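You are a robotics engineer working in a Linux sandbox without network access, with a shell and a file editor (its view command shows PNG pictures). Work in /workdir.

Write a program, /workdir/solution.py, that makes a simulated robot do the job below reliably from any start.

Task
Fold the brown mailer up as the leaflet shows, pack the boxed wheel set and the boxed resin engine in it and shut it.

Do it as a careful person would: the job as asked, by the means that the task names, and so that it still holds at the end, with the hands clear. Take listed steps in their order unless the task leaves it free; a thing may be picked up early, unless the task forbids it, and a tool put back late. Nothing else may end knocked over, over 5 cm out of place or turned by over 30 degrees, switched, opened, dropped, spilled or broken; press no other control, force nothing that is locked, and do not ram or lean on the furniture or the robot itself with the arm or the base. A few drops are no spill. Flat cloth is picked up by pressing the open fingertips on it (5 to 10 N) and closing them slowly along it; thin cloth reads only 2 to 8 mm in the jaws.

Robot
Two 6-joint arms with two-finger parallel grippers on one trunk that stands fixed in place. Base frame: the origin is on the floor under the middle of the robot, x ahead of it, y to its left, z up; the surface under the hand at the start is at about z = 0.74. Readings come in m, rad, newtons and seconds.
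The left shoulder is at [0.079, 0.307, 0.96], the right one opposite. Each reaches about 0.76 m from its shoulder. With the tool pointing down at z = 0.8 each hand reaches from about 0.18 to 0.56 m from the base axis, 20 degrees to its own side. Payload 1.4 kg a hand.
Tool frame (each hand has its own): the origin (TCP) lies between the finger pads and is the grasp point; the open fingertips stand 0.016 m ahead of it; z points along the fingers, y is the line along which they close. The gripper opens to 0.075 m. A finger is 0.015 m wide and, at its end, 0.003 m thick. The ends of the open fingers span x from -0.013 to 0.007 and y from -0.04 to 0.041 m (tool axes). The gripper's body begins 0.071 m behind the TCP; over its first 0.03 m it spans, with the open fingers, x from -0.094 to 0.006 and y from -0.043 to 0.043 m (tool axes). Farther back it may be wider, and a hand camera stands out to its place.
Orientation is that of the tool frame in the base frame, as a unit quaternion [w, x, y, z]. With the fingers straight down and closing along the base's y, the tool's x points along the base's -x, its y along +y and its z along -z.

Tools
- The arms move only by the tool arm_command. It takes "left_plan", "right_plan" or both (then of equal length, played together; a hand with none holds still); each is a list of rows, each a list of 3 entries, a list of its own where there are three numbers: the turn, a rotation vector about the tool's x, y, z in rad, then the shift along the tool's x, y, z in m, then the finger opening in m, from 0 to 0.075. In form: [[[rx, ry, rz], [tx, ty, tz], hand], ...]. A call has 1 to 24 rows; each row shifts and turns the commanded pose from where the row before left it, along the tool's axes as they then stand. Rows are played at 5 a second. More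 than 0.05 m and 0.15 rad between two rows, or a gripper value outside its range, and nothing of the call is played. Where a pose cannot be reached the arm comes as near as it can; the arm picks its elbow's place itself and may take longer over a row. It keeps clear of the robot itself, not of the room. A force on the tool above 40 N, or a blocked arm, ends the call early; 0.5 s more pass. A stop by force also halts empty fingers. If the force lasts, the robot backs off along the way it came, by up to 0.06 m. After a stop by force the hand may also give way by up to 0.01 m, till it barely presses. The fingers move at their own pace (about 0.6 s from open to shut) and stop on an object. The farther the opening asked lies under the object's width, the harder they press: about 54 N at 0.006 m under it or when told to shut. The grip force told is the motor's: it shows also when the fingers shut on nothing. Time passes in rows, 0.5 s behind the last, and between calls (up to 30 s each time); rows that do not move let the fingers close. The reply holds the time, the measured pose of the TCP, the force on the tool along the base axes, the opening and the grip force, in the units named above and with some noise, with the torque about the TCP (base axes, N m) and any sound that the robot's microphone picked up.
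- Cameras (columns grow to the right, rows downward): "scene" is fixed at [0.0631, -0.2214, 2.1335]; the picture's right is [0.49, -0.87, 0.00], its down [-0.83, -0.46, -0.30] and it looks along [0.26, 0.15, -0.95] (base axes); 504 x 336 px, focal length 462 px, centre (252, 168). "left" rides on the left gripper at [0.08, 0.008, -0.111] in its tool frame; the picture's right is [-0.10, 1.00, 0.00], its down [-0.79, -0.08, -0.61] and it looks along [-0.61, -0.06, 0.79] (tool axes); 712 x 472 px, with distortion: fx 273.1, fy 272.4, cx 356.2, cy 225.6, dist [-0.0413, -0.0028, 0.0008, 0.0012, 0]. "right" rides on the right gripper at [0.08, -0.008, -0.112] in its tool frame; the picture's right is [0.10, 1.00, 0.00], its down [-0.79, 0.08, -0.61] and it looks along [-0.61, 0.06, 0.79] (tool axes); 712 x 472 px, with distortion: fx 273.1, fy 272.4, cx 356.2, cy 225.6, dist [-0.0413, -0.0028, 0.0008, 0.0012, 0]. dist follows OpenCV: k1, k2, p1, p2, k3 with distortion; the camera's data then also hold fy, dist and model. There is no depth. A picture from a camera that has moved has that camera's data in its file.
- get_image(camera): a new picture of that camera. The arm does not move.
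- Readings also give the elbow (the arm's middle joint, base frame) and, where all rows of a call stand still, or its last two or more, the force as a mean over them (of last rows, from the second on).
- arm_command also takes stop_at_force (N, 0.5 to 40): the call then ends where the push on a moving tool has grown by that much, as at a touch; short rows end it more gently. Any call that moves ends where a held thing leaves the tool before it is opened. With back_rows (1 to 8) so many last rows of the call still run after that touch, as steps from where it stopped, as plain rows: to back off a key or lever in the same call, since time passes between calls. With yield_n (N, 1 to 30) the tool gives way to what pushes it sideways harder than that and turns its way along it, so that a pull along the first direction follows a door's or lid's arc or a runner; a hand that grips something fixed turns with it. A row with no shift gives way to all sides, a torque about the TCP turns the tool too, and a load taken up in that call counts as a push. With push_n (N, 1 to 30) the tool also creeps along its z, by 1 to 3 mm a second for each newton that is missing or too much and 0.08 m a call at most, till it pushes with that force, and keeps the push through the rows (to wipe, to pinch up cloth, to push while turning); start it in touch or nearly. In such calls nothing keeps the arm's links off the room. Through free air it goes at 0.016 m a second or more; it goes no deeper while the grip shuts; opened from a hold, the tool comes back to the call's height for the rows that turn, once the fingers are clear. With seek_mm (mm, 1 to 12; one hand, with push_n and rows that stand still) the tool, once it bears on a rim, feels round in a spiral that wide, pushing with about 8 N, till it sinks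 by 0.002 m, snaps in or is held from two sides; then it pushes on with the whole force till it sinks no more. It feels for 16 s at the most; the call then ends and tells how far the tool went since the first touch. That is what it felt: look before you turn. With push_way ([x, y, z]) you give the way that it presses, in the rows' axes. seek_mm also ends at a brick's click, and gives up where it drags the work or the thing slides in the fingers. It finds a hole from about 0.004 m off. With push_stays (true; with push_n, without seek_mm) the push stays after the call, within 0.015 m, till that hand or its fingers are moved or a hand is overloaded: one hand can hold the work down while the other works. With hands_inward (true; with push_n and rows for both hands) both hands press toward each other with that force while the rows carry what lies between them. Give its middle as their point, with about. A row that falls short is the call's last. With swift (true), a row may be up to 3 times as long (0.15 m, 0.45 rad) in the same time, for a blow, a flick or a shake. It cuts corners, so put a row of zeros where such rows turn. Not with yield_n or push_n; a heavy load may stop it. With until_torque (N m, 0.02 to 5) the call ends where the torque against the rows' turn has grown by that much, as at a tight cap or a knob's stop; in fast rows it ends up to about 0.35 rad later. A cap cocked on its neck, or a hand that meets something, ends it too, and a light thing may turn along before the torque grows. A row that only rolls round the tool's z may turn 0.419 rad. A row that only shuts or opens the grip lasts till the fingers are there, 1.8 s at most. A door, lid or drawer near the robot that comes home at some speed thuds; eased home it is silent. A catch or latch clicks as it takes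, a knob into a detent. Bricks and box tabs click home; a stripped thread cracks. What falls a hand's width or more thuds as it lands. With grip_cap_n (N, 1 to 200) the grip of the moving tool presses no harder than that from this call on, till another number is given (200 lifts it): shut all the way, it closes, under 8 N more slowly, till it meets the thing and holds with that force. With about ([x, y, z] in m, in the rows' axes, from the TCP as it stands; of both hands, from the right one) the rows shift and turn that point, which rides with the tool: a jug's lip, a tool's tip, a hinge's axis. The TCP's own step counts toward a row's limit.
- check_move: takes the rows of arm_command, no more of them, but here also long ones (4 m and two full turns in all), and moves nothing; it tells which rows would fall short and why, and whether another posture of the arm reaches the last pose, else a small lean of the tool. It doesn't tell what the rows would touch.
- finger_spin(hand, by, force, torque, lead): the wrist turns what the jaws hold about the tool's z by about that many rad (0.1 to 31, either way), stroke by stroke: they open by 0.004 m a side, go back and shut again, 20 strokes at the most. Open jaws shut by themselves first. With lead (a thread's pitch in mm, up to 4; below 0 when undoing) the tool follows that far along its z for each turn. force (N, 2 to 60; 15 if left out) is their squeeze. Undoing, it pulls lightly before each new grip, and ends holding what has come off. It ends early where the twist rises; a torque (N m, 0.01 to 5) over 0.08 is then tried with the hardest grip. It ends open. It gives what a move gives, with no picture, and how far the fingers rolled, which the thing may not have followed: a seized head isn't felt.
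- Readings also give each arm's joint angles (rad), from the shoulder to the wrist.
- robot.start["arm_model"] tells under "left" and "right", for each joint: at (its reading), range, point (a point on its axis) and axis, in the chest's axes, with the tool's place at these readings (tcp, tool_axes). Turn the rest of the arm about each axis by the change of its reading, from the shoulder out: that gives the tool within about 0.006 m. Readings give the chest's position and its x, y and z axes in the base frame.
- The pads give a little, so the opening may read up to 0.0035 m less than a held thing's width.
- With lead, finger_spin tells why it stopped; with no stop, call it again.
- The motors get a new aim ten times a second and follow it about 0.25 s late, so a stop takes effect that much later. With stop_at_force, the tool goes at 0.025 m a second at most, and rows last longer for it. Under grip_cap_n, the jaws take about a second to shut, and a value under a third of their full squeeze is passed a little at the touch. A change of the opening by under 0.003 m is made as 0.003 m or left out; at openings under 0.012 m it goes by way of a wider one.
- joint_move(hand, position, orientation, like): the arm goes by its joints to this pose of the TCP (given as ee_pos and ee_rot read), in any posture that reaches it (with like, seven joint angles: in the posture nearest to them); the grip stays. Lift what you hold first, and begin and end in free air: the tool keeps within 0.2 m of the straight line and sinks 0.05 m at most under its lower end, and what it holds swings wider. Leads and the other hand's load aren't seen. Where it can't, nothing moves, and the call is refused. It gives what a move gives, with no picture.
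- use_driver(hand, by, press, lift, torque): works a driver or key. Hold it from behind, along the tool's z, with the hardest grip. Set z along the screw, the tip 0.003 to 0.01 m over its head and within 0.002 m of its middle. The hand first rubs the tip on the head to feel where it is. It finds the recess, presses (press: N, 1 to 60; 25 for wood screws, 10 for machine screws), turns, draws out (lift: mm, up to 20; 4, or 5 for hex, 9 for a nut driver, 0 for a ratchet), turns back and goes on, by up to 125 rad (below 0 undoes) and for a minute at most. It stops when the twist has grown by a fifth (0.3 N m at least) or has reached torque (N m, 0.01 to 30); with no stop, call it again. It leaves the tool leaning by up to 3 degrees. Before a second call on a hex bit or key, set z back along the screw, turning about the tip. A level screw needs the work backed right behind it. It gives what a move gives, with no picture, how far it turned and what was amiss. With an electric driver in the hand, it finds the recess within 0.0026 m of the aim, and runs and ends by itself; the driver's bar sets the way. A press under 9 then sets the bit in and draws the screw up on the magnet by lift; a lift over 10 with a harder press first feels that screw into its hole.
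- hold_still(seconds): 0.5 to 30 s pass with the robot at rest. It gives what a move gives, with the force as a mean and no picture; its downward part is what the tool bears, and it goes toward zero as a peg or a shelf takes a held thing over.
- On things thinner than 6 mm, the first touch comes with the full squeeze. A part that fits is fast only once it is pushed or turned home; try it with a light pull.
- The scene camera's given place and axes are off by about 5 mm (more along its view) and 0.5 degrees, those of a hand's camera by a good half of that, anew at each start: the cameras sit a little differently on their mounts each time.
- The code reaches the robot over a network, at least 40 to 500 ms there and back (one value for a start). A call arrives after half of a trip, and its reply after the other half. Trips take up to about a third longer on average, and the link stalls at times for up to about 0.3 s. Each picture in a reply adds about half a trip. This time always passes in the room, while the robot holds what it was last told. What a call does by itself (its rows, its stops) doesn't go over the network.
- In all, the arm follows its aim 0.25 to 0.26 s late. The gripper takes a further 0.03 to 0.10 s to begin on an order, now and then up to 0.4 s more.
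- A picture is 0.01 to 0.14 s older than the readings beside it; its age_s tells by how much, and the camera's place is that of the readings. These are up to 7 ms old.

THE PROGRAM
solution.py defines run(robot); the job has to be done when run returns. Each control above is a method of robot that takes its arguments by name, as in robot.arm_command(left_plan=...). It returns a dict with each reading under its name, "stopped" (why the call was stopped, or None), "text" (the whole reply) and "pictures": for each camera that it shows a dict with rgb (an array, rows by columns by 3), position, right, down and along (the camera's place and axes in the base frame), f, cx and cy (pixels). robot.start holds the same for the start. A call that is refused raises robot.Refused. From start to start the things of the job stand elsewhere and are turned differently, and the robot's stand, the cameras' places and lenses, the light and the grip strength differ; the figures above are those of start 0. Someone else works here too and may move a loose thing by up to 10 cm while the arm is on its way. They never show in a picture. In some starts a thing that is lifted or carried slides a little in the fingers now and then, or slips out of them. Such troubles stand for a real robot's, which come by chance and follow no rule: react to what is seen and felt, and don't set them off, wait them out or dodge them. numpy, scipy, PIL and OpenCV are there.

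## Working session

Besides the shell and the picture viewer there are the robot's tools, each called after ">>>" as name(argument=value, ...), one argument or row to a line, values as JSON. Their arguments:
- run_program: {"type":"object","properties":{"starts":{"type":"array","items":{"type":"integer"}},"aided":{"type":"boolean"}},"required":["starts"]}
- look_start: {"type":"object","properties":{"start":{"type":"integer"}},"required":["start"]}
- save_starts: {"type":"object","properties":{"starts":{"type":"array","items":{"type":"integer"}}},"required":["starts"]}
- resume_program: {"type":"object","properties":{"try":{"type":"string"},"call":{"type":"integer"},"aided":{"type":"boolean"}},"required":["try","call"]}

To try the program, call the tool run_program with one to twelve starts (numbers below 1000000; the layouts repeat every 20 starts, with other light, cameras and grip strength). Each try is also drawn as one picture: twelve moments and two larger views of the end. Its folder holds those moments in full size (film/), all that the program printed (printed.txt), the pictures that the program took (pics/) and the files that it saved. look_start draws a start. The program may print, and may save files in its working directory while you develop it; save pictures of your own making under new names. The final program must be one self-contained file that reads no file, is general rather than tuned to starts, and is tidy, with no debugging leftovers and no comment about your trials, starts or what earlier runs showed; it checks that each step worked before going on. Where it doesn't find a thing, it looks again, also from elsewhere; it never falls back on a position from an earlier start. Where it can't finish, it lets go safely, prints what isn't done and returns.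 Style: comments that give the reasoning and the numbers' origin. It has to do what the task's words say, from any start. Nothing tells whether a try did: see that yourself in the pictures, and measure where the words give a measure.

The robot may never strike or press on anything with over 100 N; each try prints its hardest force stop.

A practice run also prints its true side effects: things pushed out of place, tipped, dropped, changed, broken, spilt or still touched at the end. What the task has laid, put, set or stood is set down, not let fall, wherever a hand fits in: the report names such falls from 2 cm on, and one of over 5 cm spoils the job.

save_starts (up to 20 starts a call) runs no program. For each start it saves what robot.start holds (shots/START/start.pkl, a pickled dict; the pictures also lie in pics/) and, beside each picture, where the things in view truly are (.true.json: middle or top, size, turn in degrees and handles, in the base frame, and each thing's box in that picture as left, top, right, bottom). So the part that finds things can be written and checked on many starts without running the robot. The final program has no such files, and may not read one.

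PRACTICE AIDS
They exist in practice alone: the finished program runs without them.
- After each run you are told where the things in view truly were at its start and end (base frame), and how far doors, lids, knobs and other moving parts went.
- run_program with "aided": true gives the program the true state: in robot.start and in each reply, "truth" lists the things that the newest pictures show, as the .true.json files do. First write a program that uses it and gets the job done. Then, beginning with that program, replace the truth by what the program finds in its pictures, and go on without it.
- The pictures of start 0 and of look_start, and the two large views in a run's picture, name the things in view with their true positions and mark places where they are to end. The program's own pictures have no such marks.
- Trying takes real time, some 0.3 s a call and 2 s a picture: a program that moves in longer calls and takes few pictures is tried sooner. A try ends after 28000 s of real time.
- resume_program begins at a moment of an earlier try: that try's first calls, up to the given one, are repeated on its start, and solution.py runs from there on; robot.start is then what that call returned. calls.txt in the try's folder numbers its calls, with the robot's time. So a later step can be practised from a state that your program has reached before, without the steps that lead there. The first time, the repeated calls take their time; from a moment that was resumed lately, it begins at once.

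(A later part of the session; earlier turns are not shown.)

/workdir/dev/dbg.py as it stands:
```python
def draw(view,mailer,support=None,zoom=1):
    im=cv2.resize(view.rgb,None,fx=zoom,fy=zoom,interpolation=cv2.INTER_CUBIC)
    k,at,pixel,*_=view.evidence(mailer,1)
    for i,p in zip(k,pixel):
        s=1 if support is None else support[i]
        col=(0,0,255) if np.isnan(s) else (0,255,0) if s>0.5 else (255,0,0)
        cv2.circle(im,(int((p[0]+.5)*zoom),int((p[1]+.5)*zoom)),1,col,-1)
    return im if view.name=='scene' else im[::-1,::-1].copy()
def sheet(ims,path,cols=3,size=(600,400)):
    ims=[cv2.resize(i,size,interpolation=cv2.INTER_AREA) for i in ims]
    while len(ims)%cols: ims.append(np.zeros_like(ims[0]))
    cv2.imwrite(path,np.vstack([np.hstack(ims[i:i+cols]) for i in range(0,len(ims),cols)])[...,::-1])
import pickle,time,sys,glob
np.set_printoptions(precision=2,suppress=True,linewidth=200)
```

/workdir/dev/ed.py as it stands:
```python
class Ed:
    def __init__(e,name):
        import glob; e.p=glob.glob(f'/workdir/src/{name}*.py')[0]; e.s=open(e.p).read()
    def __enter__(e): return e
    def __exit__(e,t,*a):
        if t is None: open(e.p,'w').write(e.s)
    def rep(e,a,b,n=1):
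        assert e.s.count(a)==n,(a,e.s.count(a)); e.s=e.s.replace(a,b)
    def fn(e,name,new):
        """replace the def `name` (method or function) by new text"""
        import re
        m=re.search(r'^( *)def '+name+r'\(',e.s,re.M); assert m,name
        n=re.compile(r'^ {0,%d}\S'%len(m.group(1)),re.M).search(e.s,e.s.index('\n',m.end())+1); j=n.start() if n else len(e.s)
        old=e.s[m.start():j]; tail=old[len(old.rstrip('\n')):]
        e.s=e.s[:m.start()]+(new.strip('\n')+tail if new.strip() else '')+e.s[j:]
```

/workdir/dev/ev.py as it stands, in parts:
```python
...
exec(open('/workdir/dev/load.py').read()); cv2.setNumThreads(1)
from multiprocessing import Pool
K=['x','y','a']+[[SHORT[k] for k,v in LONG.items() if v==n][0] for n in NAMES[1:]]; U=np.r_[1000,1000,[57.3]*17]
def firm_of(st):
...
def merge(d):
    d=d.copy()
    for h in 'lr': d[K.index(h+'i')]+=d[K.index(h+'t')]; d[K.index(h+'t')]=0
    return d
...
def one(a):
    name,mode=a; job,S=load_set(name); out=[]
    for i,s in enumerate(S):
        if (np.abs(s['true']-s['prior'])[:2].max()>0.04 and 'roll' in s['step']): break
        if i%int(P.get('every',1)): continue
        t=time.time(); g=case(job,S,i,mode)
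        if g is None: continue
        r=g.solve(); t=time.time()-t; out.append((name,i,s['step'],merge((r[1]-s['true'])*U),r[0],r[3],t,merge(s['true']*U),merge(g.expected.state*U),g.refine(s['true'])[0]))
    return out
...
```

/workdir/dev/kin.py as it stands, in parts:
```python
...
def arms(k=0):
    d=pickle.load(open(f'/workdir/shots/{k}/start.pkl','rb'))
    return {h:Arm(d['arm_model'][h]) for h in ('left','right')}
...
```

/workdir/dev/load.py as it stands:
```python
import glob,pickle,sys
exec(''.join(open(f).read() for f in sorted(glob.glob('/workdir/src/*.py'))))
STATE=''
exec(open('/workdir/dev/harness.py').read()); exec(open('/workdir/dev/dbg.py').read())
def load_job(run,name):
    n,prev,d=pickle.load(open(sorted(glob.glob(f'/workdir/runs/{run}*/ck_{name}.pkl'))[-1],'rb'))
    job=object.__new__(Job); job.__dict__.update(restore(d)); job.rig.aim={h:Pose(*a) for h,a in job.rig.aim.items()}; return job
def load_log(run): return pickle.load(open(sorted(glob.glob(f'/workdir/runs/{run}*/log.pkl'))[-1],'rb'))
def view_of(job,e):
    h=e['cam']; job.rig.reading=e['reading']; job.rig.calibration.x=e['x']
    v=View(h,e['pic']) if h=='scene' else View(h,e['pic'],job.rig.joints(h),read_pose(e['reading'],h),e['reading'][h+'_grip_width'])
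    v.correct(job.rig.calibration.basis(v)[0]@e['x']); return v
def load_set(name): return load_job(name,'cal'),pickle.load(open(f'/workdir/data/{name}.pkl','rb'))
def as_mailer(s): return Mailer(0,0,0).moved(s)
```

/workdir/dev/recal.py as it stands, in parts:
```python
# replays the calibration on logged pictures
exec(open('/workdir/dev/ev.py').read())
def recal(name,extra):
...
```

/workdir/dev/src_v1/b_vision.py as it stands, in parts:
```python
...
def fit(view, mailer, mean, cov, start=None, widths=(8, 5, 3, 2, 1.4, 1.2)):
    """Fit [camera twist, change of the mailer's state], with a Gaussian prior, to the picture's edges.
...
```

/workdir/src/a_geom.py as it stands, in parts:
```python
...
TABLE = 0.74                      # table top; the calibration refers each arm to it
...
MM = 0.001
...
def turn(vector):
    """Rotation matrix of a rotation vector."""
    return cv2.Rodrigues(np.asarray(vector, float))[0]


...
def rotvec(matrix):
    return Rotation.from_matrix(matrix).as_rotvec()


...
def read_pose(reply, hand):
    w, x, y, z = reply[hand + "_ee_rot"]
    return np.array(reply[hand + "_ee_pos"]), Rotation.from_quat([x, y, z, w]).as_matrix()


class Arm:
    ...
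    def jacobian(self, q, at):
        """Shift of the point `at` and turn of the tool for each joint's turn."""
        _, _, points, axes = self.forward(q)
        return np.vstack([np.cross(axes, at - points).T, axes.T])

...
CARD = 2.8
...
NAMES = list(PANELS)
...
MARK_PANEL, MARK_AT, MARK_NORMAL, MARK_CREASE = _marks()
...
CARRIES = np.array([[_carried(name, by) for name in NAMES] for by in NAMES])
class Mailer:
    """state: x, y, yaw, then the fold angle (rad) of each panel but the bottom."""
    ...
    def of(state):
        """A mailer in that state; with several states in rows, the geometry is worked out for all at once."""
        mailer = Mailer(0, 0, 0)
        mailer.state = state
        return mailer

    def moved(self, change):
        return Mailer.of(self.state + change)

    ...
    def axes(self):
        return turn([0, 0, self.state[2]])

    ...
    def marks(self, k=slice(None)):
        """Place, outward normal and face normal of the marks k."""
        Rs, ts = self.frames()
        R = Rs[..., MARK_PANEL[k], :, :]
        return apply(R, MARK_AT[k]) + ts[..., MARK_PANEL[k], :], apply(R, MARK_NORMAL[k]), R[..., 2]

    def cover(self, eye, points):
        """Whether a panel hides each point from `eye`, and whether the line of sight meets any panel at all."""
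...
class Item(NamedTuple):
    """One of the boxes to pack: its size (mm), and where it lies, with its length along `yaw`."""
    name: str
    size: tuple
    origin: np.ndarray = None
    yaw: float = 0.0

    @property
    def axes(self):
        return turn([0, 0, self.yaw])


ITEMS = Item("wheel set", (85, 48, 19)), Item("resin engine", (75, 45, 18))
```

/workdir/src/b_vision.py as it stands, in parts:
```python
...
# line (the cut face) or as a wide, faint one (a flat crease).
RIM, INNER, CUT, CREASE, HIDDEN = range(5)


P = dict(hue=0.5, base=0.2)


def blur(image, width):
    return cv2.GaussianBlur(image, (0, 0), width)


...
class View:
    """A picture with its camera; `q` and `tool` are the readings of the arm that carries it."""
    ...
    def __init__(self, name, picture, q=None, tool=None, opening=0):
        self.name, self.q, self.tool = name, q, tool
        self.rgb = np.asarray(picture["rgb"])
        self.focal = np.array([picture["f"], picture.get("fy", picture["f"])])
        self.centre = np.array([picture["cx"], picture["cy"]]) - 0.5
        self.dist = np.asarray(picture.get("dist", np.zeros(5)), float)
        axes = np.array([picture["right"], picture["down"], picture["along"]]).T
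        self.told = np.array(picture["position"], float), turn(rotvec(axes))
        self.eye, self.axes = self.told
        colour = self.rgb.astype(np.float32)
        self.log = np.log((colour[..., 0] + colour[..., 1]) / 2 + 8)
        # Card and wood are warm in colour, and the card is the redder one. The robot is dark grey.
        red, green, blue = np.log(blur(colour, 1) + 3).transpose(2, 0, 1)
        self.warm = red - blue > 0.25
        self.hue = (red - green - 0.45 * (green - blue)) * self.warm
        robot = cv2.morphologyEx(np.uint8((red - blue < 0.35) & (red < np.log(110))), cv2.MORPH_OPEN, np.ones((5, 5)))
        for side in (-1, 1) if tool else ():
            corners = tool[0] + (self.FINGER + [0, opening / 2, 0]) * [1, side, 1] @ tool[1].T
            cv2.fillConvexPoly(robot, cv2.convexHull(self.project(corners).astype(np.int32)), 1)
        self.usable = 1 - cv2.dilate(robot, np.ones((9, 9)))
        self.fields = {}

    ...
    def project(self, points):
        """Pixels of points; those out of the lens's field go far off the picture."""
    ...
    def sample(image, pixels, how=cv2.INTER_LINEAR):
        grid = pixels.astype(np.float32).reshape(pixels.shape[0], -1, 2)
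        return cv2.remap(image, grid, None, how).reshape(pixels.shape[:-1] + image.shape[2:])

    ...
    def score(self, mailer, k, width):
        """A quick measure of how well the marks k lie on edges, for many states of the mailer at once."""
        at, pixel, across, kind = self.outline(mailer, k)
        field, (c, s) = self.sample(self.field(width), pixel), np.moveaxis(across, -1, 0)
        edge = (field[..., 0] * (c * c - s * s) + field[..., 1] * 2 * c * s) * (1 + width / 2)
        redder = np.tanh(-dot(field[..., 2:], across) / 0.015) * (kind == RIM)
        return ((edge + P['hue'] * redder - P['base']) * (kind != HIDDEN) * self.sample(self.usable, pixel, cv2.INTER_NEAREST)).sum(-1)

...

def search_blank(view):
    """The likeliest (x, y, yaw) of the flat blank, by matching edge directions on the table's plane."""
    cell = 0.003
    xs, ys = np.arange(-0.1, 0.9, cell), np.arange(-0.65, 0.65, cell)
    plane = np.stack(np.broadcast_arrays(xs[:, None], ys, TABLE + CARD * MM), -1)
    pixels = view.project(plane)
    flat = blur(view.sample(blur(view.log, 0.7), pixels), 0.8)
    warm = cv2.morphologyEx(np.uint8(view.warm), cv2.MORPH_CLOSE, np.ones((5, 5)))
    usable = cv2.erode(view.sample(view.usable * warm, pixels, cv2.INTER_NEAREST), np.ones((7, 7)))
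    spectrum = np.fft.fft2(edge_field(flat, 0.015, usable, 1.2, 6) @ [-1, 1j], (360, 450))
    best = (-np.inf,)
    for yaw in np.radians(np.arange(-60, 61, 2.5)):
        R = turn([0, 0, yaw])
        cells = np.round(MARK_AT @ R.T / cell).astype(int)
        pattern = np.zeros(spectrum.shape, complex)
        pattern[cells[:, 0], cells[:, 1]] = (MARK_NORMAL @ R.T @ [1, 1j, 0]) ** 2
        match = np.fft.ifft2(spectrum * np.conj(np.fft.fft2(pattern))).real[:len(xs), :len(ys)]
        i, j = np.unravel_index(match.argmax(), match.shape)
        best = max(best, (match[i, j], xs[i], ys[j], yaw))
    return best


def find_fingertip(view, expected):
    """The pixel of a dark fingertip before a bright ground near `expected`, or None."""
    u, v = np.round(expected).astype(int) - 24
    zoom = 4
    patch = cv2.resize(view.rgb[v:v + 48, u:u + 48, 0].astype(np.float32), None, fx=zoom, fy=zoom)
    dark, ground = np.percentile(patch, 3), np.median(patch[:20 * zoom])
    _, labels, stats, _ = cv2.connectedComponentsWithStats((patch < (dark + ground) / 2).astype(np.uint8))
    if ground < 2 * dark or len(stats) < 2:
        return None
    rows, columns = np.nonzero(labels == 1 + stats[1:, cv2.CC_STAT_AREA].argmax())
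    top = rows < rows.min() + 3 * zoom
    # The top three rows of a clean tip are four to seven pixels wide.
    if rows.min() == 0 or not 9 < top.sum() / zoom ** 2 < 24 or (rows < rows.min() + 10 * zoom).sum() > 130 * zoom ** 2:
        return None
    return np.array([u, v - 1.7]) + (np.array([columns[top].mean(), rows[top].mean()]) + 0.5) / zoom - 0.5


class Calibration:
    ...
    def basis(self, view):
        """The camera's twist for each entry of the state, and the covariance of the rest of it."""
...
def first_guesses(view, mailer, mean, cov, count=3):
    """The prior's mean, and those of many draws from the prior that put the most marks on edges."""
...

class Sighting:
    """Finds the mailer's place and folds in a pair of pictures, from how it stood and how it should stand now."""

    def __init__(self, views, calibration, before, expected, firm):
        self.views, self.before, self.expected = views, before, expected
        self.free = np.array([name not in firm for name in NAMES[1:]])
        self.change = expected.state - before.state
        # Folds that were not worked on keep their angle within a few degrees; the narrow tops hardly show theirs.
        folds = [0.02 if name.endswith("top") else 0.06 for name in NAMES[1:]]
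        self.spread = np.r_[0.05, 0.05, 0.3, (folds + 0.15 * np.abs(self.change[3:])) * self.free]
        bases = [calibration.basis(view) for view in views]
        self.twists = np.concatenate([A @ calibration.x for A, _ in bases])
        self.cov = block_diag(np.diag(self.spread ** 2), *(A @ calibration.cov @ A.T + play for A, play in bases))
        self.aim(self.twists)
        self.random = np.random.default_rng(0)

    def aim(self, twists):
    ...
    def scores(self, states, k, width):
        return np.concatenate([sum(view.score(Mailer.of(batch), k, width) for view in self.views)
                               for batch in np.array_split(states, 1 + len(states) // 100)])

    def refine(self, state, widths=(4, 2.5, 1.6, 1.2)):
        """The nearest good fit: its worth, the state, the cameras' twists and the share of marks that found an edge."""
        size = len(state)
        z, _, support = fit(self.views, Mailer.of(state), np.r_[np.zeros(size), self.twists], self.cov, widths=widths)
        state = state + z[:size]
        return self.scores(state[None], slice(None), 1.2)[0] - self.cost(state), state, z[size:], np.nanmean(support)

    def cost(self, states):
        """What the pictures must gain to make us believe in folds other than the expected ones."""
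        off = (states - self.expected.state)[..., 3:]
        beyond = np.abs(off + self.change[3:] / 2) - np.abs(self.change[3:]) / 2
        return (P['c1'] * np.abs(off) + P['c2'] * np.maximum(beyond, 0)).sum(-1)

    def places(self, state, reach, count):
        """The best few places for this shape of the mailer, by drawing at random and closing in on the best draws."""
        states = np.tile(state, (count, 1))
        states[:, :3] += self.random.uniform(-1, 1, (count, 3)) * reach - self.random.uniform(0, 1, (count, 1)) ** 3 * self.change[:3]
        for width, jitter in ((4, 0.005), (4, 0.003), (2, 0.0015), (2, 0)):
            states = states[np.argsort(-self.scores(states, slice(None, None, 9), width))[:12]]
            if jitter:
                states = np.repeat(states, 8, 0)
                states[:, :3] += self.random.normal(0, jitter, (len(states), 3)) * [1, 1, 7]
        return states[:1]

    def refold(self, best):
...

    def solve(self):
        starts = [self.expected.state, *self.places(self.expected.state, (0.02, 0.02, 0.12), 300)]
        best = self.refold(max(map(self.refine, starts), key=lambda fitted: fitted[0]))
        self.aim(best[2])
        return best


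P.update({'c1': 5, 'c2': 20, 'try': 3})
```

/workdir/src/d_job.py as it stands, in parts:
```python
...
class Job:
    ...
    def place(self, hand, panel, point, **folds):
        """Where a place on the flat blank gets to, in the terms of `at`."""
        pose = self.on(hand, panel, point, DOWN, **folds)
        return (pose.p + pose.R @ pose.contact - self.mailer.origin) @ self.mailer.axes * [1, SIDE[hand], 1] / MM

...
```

View /workdir/v/a.png

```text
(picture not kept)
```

```bash
cd /workdir && cat > /tmp/b.py <<'E'
exec(open('/workdir/dev/load.py').read())
for name in('092_start26','093_start25','092_start35','094_start23','094_start32'):
    A=load_log(name); L=[e for e in A if 'pic' in e and e['cam']!='scene']; D={}
    for e in L:
        v=View(e['cam'],e['pic']); p,R=read_pose(e['reading'],e['cam']); D.setdefault(e['cam'],[]).append((e['n'],R.T@(v.told[0]-p),R.T@v.told[1],e['pic'].get('age_s')))
    out=[];al=[]
    for h,d in D.items():
        p0=np.median([x[1] for x in d],0); R0=turn(np.median([rotvec(x[2]) for x in d],0))
        for n,p,R,age in d:
            a,b=np.linalg.norm(p-p0)*1000,np.degrees(np.linalg.norm(rotvec(R0.T@R))); al.append((a,b))
            if a>1 or b>0.3: out.append((n,round(a,1),round(b,2),age))
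    print(name,[tuple(map(lambda x:x if x is None else float(x),o)) for o in sorted(out)][:12],len(out),np.percentile(al,[50,90],0).round(2).tolist())
print({k:(v if k!='text' else v[:300]) for k,v in L[5]['r'].items() if k!='truth'}, {k:v for k,v in L[5]['pic'].items() if k!='rgb'})
E
python3 /tmp/b.py; grep -E "^ *2[3-8]\b" runs/092_start26/calls.txt | cut -c1-150
```

```text
092_start26 [(7.0, 0.4, 0.32, 0.015), (11.0, 1.8, 0.08, 0.029), (15.0, 1.3, 0.06, 0.036), (17.0, 0.5, 0.39, 0.017), (20.0, 1.5, 0.16, 0.019), (22.0, 1.3, 0.1, 0.033), (24.0, 1.1, 0.35, 0.033), (26.0, 4.1, 0.4, 0.042), (28.0, 5.9, 0.66, 0.03), (30.0, 1.8, 0.09, 0.024), (34.0, 1.2, 0.14, 0.038), (37.0, 1.1, 0.14, 0.029)] 29 [[0.41, 0.1], [1.47, 0.19]]
093_start25 [(9.0, 2.0, 0.24, 0.026), (11.0, 1.4, 0.05, 0.033), (13.0, 2.2, 0.79, 0.034), (15.0, 3.2, 0.58, 0.045), (17.0, 1.2, 0.09, 0.04), (20.0, 1.2, 0.38, 0.022), (24.0, 2.2, 0.21, 0.018), (26.0, 1.2, 0.31, 0.045), (28.0, 1.8, 0.11, 0.035), (30.0, 1.4, 0.07, 0.043), (34.0, 1.3, 0.17, 0.035), (42.0, 1.2, 0.14, 0.024)] 26 [[0.55, 0.1], [1.53, 0.23]]
092_start35 [(2.0, 1.1, 0.1, 0.028), (7.0, 2.2, 0.23, 0.018), (15.0, 1.4, 0.13, 0.036), (17.0, 1.3, 0.09, 0.034), (20.0, 1.1, 0.11, 0.018), (22.0, 1.3, 0.22, 0.036), (24.0, 2.6, 0.1, 0.016), (26.0, 1.4, 0.61, 0.046), (28.0, 2.7, 0.33, 0.014), (37.0, 1.6, 0.05, 0.014), (45.0, 1.8, 0.04, 0.042), (48.0, 1.2, 0.04, 0.029)] 23 [[0.51, 0.1], [1.37, 0.18]]
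094_start23 [(7.0, 1.4, 0.17, 0.039), (13.0, 1.6, 0.19, 0.026), (15.0, 2.6, 0.27, 0.036), (17.0, 2.0, 0.2, 0.027), (24.0, 2.2, 0.24, 0.038), (28.0, 1.3, 0.08, 0.044), (34.0, 1.2, 0.13, 0.032), (45.0, 1.7, 0.12, 0.025), (56.0, 1.1, 0.05, 0.03), (57.0, 1.0, 0.11, 0.04), (151.0, 1.5, 0.2, 0.04), (253.0, 1.1, 0.16, 0.046)] 25 [[0.6, 0.1], [1.37, 0.2]]
094_start32 [(7.0, 1.1, 0.25, 0.099), (9.0, 1.5, 0.19, 0.089), (11.0, 2.4, 0.05, 0.095), (15.0, 1.8, 0.05, 0.097), (20.0, 1.3, 0.08, 0.107), (24.0, 1.6, 0.09, 0.099), (28.0, 1.9, 0.11, 0.096), (30.0, 1.6, 0.12, 0.109), (34.0, 1.1, 0.08, 0.108), (45.0, 1.3, 0.1, 0.087), (53.0, 1.4, 0.06, 0.088), (136.0, 1.1, 0.04, 0.092)] 29 [[0.53, 0.09], [1.43, 0.23]]
{'stopped': None, 'text': 'taken', 'taken': ''} {'position': array([0.32, 0.13, 0.94]), 'right': array([0.72, 0.69, 0.01]), 'down': array([ 0.52, -0.56,  0.64]), 'along': array([ 0.45, -0.46, -0.76]), 'f': 273.1, 'cx': 356.2, 'cy': 225.6, 'fy': 272.4, 'dist': array([-0.04, -0.  ,  0.  ,  0.  ,  0.  ]), 'model': 'radial', 'age_s': 0.112}
23 38.9 s arm_command
24 39.0 s get_image
25 42.3 s arm_command
26 42.4 s get_image
27 46.1 s arm_command
28 46.2 s get_image
```

```bash
cd /workdir && cat > /tmp/b.py <<'E'
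exec(open('/workdir/dev/load.py').read())
for name,ks in(('092_start26',(11,12,13)),('093_start25',(4,6,7)),('092_start35',(10,12,13))):
    job,S=load_set(name); L=[e for e in load_log(name) if 'pic' in e and e['n']<31]; cal=job.rig.calibration; x=cal.x.copy()
    for k in ks:
        L[k]['x']=x; v=view_of(job,L[k]); A,_=cal.basis(v); mean=np.r_[np.zeros(19),A@x]; cov=np.diag(np.r_[np.zeros(19),[0.012]*3,[0.05]*3]**2)
        z,_,s=max((fit([v],job.mailer,mean,cov,st) for st in first_guesses(v,job.mailer,mean,cov,5)),key=lambda r:np.nansum(r[2]))
        d=(z-mean)[-6:]; J=job.rig.arms[v.name].jacobian(v.q,v.told[0])
        print(name,k,'%.2f'%np.nanmean(s),'q',np.degrees(v.q).round(),'twist',(d*([1000]*3+[57.3]*3)).round(1),'dq',np.degrees(np.linalg.solve(J,d)).round(1),L[k]['reading'][v.name+'_contact_force'],L[k]['true']['M'])
print(np.degrees(job.rig.arms['left'].limits).round().T)
E
python3 /tmp/b.py
```

```text
092_start26 11 0.74 q [50. 33. 97. 24. 91. 46.] twist [-0.1  0.3 -0.4 -0.4 -0.3  0.4] dq [ 0.2  0.2 -0.4  0.3  0.3 -0.4] [3.9, 4.1, -1.6] (309, 83, 0, 18, 0)
092_start26 12 0.66 q [ 53.  76.  19.  81.  89. -20.] twist [ 8.5 10.8 19.   4.7 -3.7 -0.2] dq [ -0.1   8.9 -24.8  10.    0.1   0.1] [0.3, 1.2, 0.0] (309, 83, 0, 18, 0)
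092_start26 13 0.62 q [ 58.  27. 113.  17.  80. -93.] twist [ -3.   -6.9 -11.4  -3.1   0.7   0.6] dq [-0.1  1.   1.1  1.   0.7 -1. ] [0.4, 2.1, -1.9] (309, 83, 0, 18, 0)
093_start25 4 0.71 q [55. 63. 23. 75. 91.  4.] twist [ -4.3   5.8 -10.8   3.5   2.3   0.3] dq [-0.  -0.8  5.5 -0.5  0.2  0.2] [-3.0, 4.8, -2.0] (344, -164, 0, -1, 0)
093_start25 6 0.66 q [54. 72. 27. 63. 91.  3.] twist [-1.2  0.3  0.4  0.7  0.1  0.4] dq [ 0.1  0.6 -1.2  1.1  0.4  0.3] [5.5, -6.5, -0.7] (344, -164, 0, -1, 0)
093_start25 7 0.65 q [ 65.  42.  86.  20.  92. -67.] twist [ 3.   0.2 -0.1  0.7  0.1 -0.1] dq [-0.3  0.5 -0.8  1.  -0.1 -0.5] [3.2, -5.5, -0.7] (344, -164, 0, -1, 0)
092_start35 10 0.74 q [59. 45. 56. 62. 96. 26.] twist [ 1.   1.4  0.8  0.   0.  -0. ] dq [-0.   0.6 -1.1  0.6 -0.   0. ] [-3.4, -6.6, -1.6] (307, 154, 0, -20, 0)
092_start35 12 0.68 q [55. 72. 20. 71. 91. 23.] twist [ -9.3 -10.1 -17.1  -5.4   3.6   0.1] dq [ 0.2 -1.8  9.5 -1.3  0.2  0.1] [0.0, 0.3, 0.8] (307, 154, 0, -20, 0)
092_start35 13 0.65 q [ 72.  43.  83.  24. 103. -43.] twist [ 4.7  9.9  9.   1.8 -0.7  0.4] dq [-0.1  0.4 -3.   0.5 -0.2 -0.5] [3.5, 6.9, -0.9] (307, 154, 0, -20, 0)
[[-148.  -88.    2.  -88.    2. -118.]
 [ 173.  118.  175.   88.  178.  118.]]
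```

```bash
cd /workdir && cat > /tmp/e.py <<'E'
exec(open('/workdir/dev/ed.py').read())
with Ed('a_') as e:
    e.rep('''    """One of the boxes to pack: its size (mm), and where it lies, with its length along `yaw`."""
    name: str
    size: tuple
''','''    """One of the boxes to pack: its size (mm), its paint, and where it lies, with its length along `yaw`."""
    name: str
    size: tuple
    paint: int
''')
    e.rep('''ITEMS = Item("wheel set", (85, 48, 19)), Item("resin engine", (75, 45, 18))''','''YELLOW, GREEN = 1, -1
ITEMS = Item("wheel set", (85, 48, 19), YELLOW), Item("resin engine", (75, 45, 18), GREEN)''')
with Ed('b_') as e:
    e.rep('''P = dict(hue=0.5, base=0.2)


''','')
    e.rep("P['hue'] * redder - P['base']","0.5 * redder - 0.2")
    e.rep("P['c1'] * np.abs(off) + P['c2'] *","5 * np.abs(off) + 20 *")
    e.rep('''

P.update({'c1': 5, 'c2': 20, 'try': 3})
''','')
    e.rep('''        robot = cv2.morphologyEx(np.uint8((red - blue < 0.35) & (red < np.log(110))), cv2.MORPH_OPEN, np.ones((5, 5)))
        for side in (-1, 1) if tool else ():
            corners = tool[0] + (self.FINGER + [0, opening / 2, 0]) * [1, side, 1] @ tool[1].T
            cv2.fillConvexPoly(robot, cv2.convexHull(self.project(corners).astype(np.int32)), 1)
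        self.usable = 1 - cv2.dilate(robot, np.ones((9, 9)))
''','''        # In the paint of the two boxes green exceeds the other colours by about 0.8, in wood and card by under 0.2.
        self.paint = np.int16(np.sign(red - green) * (2 * green - red - blue > 0.45) * (green > np.log(24)))
        self.clear = np.ones(red.shape, np.uint8)
        for side in (-1, 1) if tool else ():
            corners = tool[0] + (self.FINGER + [0, opening / 2, 0]) * [1, side, 1] @ tool[1].T
            cv2.fillConvexPoly(self.clear, cv2.convexHull(self.project(corners).astype(np.int32)), 0)
        robot = cv2.morphologyEx(np.uint8((red - blue < 0.35) & (red < np.log(110))), cv2.MORPH_OPEN, np.ones((5, 5)))
        self.usable = cv2.erode(self.clear * (1 - robot), np.ones((9, 9)))
''')
    e.rep('''    plane = np.stack(np.broadcast_arrays(xs[:, None], ys, TABLE + CARD * MM), -1)
    pixels = view.project(plane)
''','''    pixels = view.project(plane(xs, ys, CARD))
''')
    e.rep('''def search_blank(view):''','''def plane(xs, ys, height):
    """A grid of points `height` mm above the table."""
    return np.stack(np.broadcast_arrays(xs[:, None], ys, TABLE + height * MM), -1)


def search_blank(view):''')
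    e.rep('''def find_fingertip(view, expected):''','''def find_item(view, kind, mailer, floor=0):
    """The box of this kind, lying `floor` mm above the table, and the share of its outline that it is seen to fill."""
    top = floor + kind.size[2]
    grid = plane(np.arange(0.1, 0.85, 0.004), np.arange(-0.7, 0.7, 0.004), top)
    density = cv2.blur(np.float32(view.sample(view.paint, view.project(grid), cv2.INTER_NEAREST) == kind.paint), (15, 15))
    if density.max() < 0.08:
        return None, 0
    x, y, z = middle = grid[np.unravel_index(density.argmax(), density.shape)]
    grid = plane(x + np.arange(-110, 111) * MM, y + np.arange(-110, 111) * MM, top)
    paint, warm, clear = (view.sample(image, view.project(grid), cv2.INTER_NEAREST)
                          for image in (view.paint, np.uint8(view.warm), view.clear))
    known = clear * ~mailer.cover(view.eye, grid.reshape(-1, 3))[0].reshape(clear.shape)
    # The paint counts fully, the box's blue stripe by half, and whatever else shows counts against.
    painted, box = (cv2.morphologyEx(np.uint8(part), cv2.MORPH_CLOSE, np.ones((7, 7))) > 0
                    for part in (paint == kind.paint, (paint == kind.paint) | (paint == 0) & (known > warm)))
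    worth = np.float32(np.select([painted, box, known > 0], [1, 0.5, -1]))
    corners = np.array(list(itertools.product((-0.5, 0.5), (-0.5, 0.5), (-1, 0)))) * kind.size * MM
    best = (-np.inf,)
    for yaw in np.radians(np.arange(-90, 90, 2)):
        rays = middle + corners @ turn([0, 0, yaw]).T - view.eye
        cells = np.round((view.eye + rays * (z - view.eye[2]) / rays[:, 2:] - middle)[:, 1::-1] / MM).astype(np.int32)
        outline = cv2.fillConvexPoly(np.zeros((141, 141), np.float32), cv2.convexHull(cells + 70), 1)
        _, share, _, (j, i) = cv2.minMaxLoc(cv2.matchTemplate(worth, outline / outline.sum(), cv2.TM_CCORR))
        best = max(best, (share * outline.sum(), share, i - 40, j - 40, yaw))
    _, share, i, j, yaw = best
    return kind._replace(origin=np.array([x + i * MM, y + j * MM, TABLE]), yaw=yaw), share


def find_fingertip(view, expected):''')
    e.fn('refold','''
    def swing(self, state, i):
        """The state with the fold of panel i at its best other angle, and how much better that fits."""
        angles = np.radians(np.arange(-36, 141, 3))
        k = np.flatnonzero(CARRIES[i, MARK_PANEL])[::2]
        states = np.tile(state, (len(angles) + 1, 1))
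        states[1:, 2 + i] = angles
        sunk = Mailer.of(states).marks(k)[0][..., 2].min(1) < TABLE - 0.004
        worth = 2 * self.scores(states, k, 2) - self.cost(states) - 1000 * sunk
        worth[1:][np.abs(angles - state[2 + i]) < 0.1] = -np.inf
        j = 1 + worth[1:].argmax()
        return states[j], worth[j] - worth[0]

    def refold(self, best):
        """Swing each fold through its range, with the folds that it carries, and keep what fits the pictures better."""
        folds = [i for i in np.flatnonzero(self.free) + 1 if not NAMES[i].endswith("top")]
        for i in folds:
            self.aim(best.twists)
            state, gain = self.swing(best.state, i)
            for child in [j for j in folds if j != i and CARRIES[i, j] and abs(state - best.state).max() > 0.2]:
                other, more = self.swing(state, child)
                if more > 0:
                    state, gain = other, gain + more
            if gain > -3:
                best = max(best, self.refine(state))
        return best
''')
    e.fn('solve','''
    def solve(self):
        """Look near the expected place first, then as far as the mailer may have been moved."""
        expected, before = self.expected.state, self.before.state
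        best = self.refold(max(self.refine(expected), self.refine(self.place(expected, (0.02, 0.02, 0.12), 300))))
        for reach, count in (((0.06, 0.06, 0.3), 1500), ((0.12, 0.12, 0.5), 6000)):
            if best.support < SOUND:
                shapes = expected, np.r_[expected[:3], before[3:]]
                self.aim(self.twists)
                places = [self.place(shape, reach, count) for shape in shapes]
                best = max(best, self.refold(max(map(self.refine, places))))
        self.aim(best.twists)
        return best
''')
    e.rep('''    def places(self, state, reach, count):
        """The best few places for''','''    def place(self, state, reach, count):
        """The best place for''')
    e.rep("        return states[:1]\n","        return states[0]\n")
    e.rep("slice(None, None, 9), width))[:12]]","slice(None, None, 9), width))[:12 + count // 150]]")
    e.rep('''        """The nearest good fit: its worth, the state, the cameras' twists and the share of marks that found an edge."""
''','''        """The nearest good fit."""
''')
    e.rep("return self.scores(state[None], slice(None), 1.2)[0] - self.cost(state), state, z[size:], np.nanmean(support)",
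          "worth = self.scores(state[None], slice(None), 1.2)[0] - self.cost(state)\n        self.aim(self.twists)\n        return Fit(worth, np.nansum(support) / max(np.isfinite(support).sum(), 100), state, z[size:])")
    e.rep("                self.aim(self.twists)\n                places = [self.place(shape, reach, count) for shape in shapes]\n                best = max(best, self.refold(max(map(self.refine, places))))",
          "                best = max(best, self.refold(max(self.refine(self.place(shape, reach, count)) for shape in shapes)))")
    e.rep('''class Sighting:''','''class Fit(NamedTuple):
    """How well a state of the mailer fits the pictures, the share of its marks that found an edge, and the cameras' twists."""
    worth: float
    support: float
    state: np.ndarray
    twists: np.ndarray

    def __gt__(self, other):
        return self.worth > other.worth


class Sighting:''')
    e.rep('''RIM, INNER, CUT, CREASE, HIDDEN = range(5)
''','''RIM, INNER, CUT, CREASE, HIDDEN = range(5)
SOUND = 0.66   # a right fit finds edges at 0.7 to 0.8 of its marks, a misplaced one at about 0.4
''')
s=open('/workdir/dev/ev.py').read()
s=s.replace("from multiprocessing","P={}\nfrom multiprocessing").replace("merge((r[1]-s['true'])*U),r[0],r[3],t","merge((r.state-s['true'])*U),r.worth,r.support,t")
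open('/workdir/dev/ev.py','w').write(s)
E
python3 /tmp/e.py && cat > dev/evi.py <<'E'
exec(open('/workdir/dev/load.py').read())
D=pickle.load(open('/workdir/data/items.pk','rb')); jobs={}; R=[]
for e in D:
    if e['name'] not in jobs: jobs[e['name']]=load_job(e['name'],'cal')
    job=jobs[e['name']]; v=view_of(job,e)
    for kind,k in zip(ITEMS,('wheel','resin')):
        x,y,z,yaw,_=e['true'][k]; t=time.time(); it,s=find_item(v,kind,Mailer.of(e['state']),z); t=time.time()-t
        p=np.array([x*MM+job.off[0],y*MM+job.off[1],TABLE]); 
        grp='scene' if v.name=='scene' else 'held' if z>10 else 'in' if z>1 else 'near' if np.linalg.norm(v.eye-p)<0.3 else 'far'
        if it: R.append((grp,e['name'],e['n'],k,s,*((it.origin-p)[:2]/MM),(np.degrees(it.yaw)-yaw+90)%180-90,t))
        else: R.append((grp,e['name'],e['n'],k,-1,0,0,0,t))
for g in('near','held','in','far','scene'):
    A=np.array([r[4:] for r in R if r[0]==g]); print(g,len(A),'none',(A[:,0]==-1).sum(),'t',A[:,4].max().round(2))
    for lo,hi in((-.99,.3),(.3,.6),(.6,2)):
        B=A[(A[:,0]>lo)&(A[:,0]<=hi)]
        if len(B): print('  ',lo,len(B),'s',np.percentile(B[:,0],[0,50]),'d',np.percentile(np.hypot(B[:,1],B[:,2]),[50,90,100]).round(1),'yaw',np.percentile(abs(B[:,3]),[50,90,100]).round(1))
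print([(r[1][-7:],r[2],r[3],round(r[4],2),round(r[5]),round(r[6]),round(r[7])) for r in R if r[0] in('near','held','in') and (np.hypot(r[5],r[6])>8 or abs(r[7])>5)][:30])
E
python3 dev/evi.py
```

```text
near 79 none 0 t 0.37
   0.6 79 s [0.64 0.76] d [4.  7.  9.1] yaw [1. 3. 5.]
held 6 none 0 t 0.23
   0.6 6 s [0.67 0.74] d [4.1 5.8 5.9] yaw [1.5 3.5 4. ]
in 36 none 6 t 0.32
   -0.99 4 s [0.21 0.25] d [2.9 5.1 5.9] yaw [1.  2.4 3. ]
   0.3 10 s [0.31 0.42] d [2.4 6.3 8.3] yaw [0.  2.2 4. ]
   0.6 16 s [0.63 0.71] d [2.1 5.6 6. ] yaw [1. 3. 5.]
far 229 none 131 t 0.32
   -0.99 19 s [-0.58  0.16] d [11.3 29.4 32.2] yaw [28. 84. 90.]
   0.3 16 s [0.3  0.44] d [ 4.3  9.5 23.8] yaw [2.  5.5 8. ]
   0.6 63 s [0.61 0.76] d [ 3.2  6.6 21.5] yaw [ 1.  3. 32.]
scene 194 none 22 t 0.3
   -0.99 10 s [-0.04  0.15] d [13.7 26.5 33. ] yaw [33.  81.6 87. ]
   0.3 47 s [0.31 0.49] d [ 5.  15.5 25.7] yaw [13.  66.4 86. ]
   0.6 115 s [0.6  0.76] d [ 2.   5.5 25.2] yaw [ 1.  7. 21.]
[('start26', 45, 'resin', 0.73, -6, -5, -1), ('start35', 37, 'resin', 0.67, -8, -4, 1), ('start35', 45, 'resin', 0.69, -7, -5, 1), ('start23', 456, 'wheel', 0.41, 1, 8, 1), ('start32', 417, 'resin', 0.66, -7, -6, 1)]
```

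```bash
cd /workdir && cat > /tmp/b.py <<'E'
exec(open('/workdir/dev/load.py').read())
D=pickle.load(open('/workdir/data/items.pk','rb')); jobs={}; R=[]; ims=[]
for e in D:
    if e['cam']=='scene': continue
    if e['name'] not in jobs: jobs[e['name']]=load_job(e['name'],'cal')
    job=jobs[e['name']]; v=view_of(job,e)
    for kind,k in zip(ITEMS,('wheel','resin')):
        x,y,z,yaw,_=e['true'][k]; p=np.array([x*MM+job.off[0],y*MM+job.off[1],TABLE])
        if np.linalg.norm(v.eye-p)>0.3 or z: continue
        it,s=find_item(v,kind,Mailer.of(e['state']),z); R.append((kind.paint,*((it.origin-p)[:2]/MM),(np.degrees(it.yaw)-yaw+90)%180-90,*job.off[:2]/MM))
        if len(R)%7==0 or (e['name'][-2:],e['n']) in(('35',37),):
            c=np.array(list(itertools.product((-0.5, 0.5), (-0.5, 0.5), (0,1)))) * kind.size * MM; im=cv2.resize(v.rgb,None,fx=2,fy=2)
            for q in v.project(c@it.axes.T+it.origin): cv2.circle(im,tuple(int(a*2+1) for a in q),2,(255,0,0),-1)
            u,w=v.project(it.origin+[0,0,.01])*2; ims.append(cv2.getRectSubPix(im,(260,260),(float(u),float(w))))
R=np.array(R)
for k in(1,-1): print(R[R[:,0]==k].mean(0),R[R[:,0]==k].std(0))
sheet(ims[:12],'v/a.png',6,(260,260))
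E
python3 /tmp/b.py
```

```text
[ 1.   -2.1   2.1  -0.54 -1.12  0.22] [0.   2.32 1.87 1.85 3.1  3.08]
[-1.   -2.91 -3.19 -0.42 -0.62  0.5 ] [0.   2.22 1.48 1.44 3.16 3.13]
```

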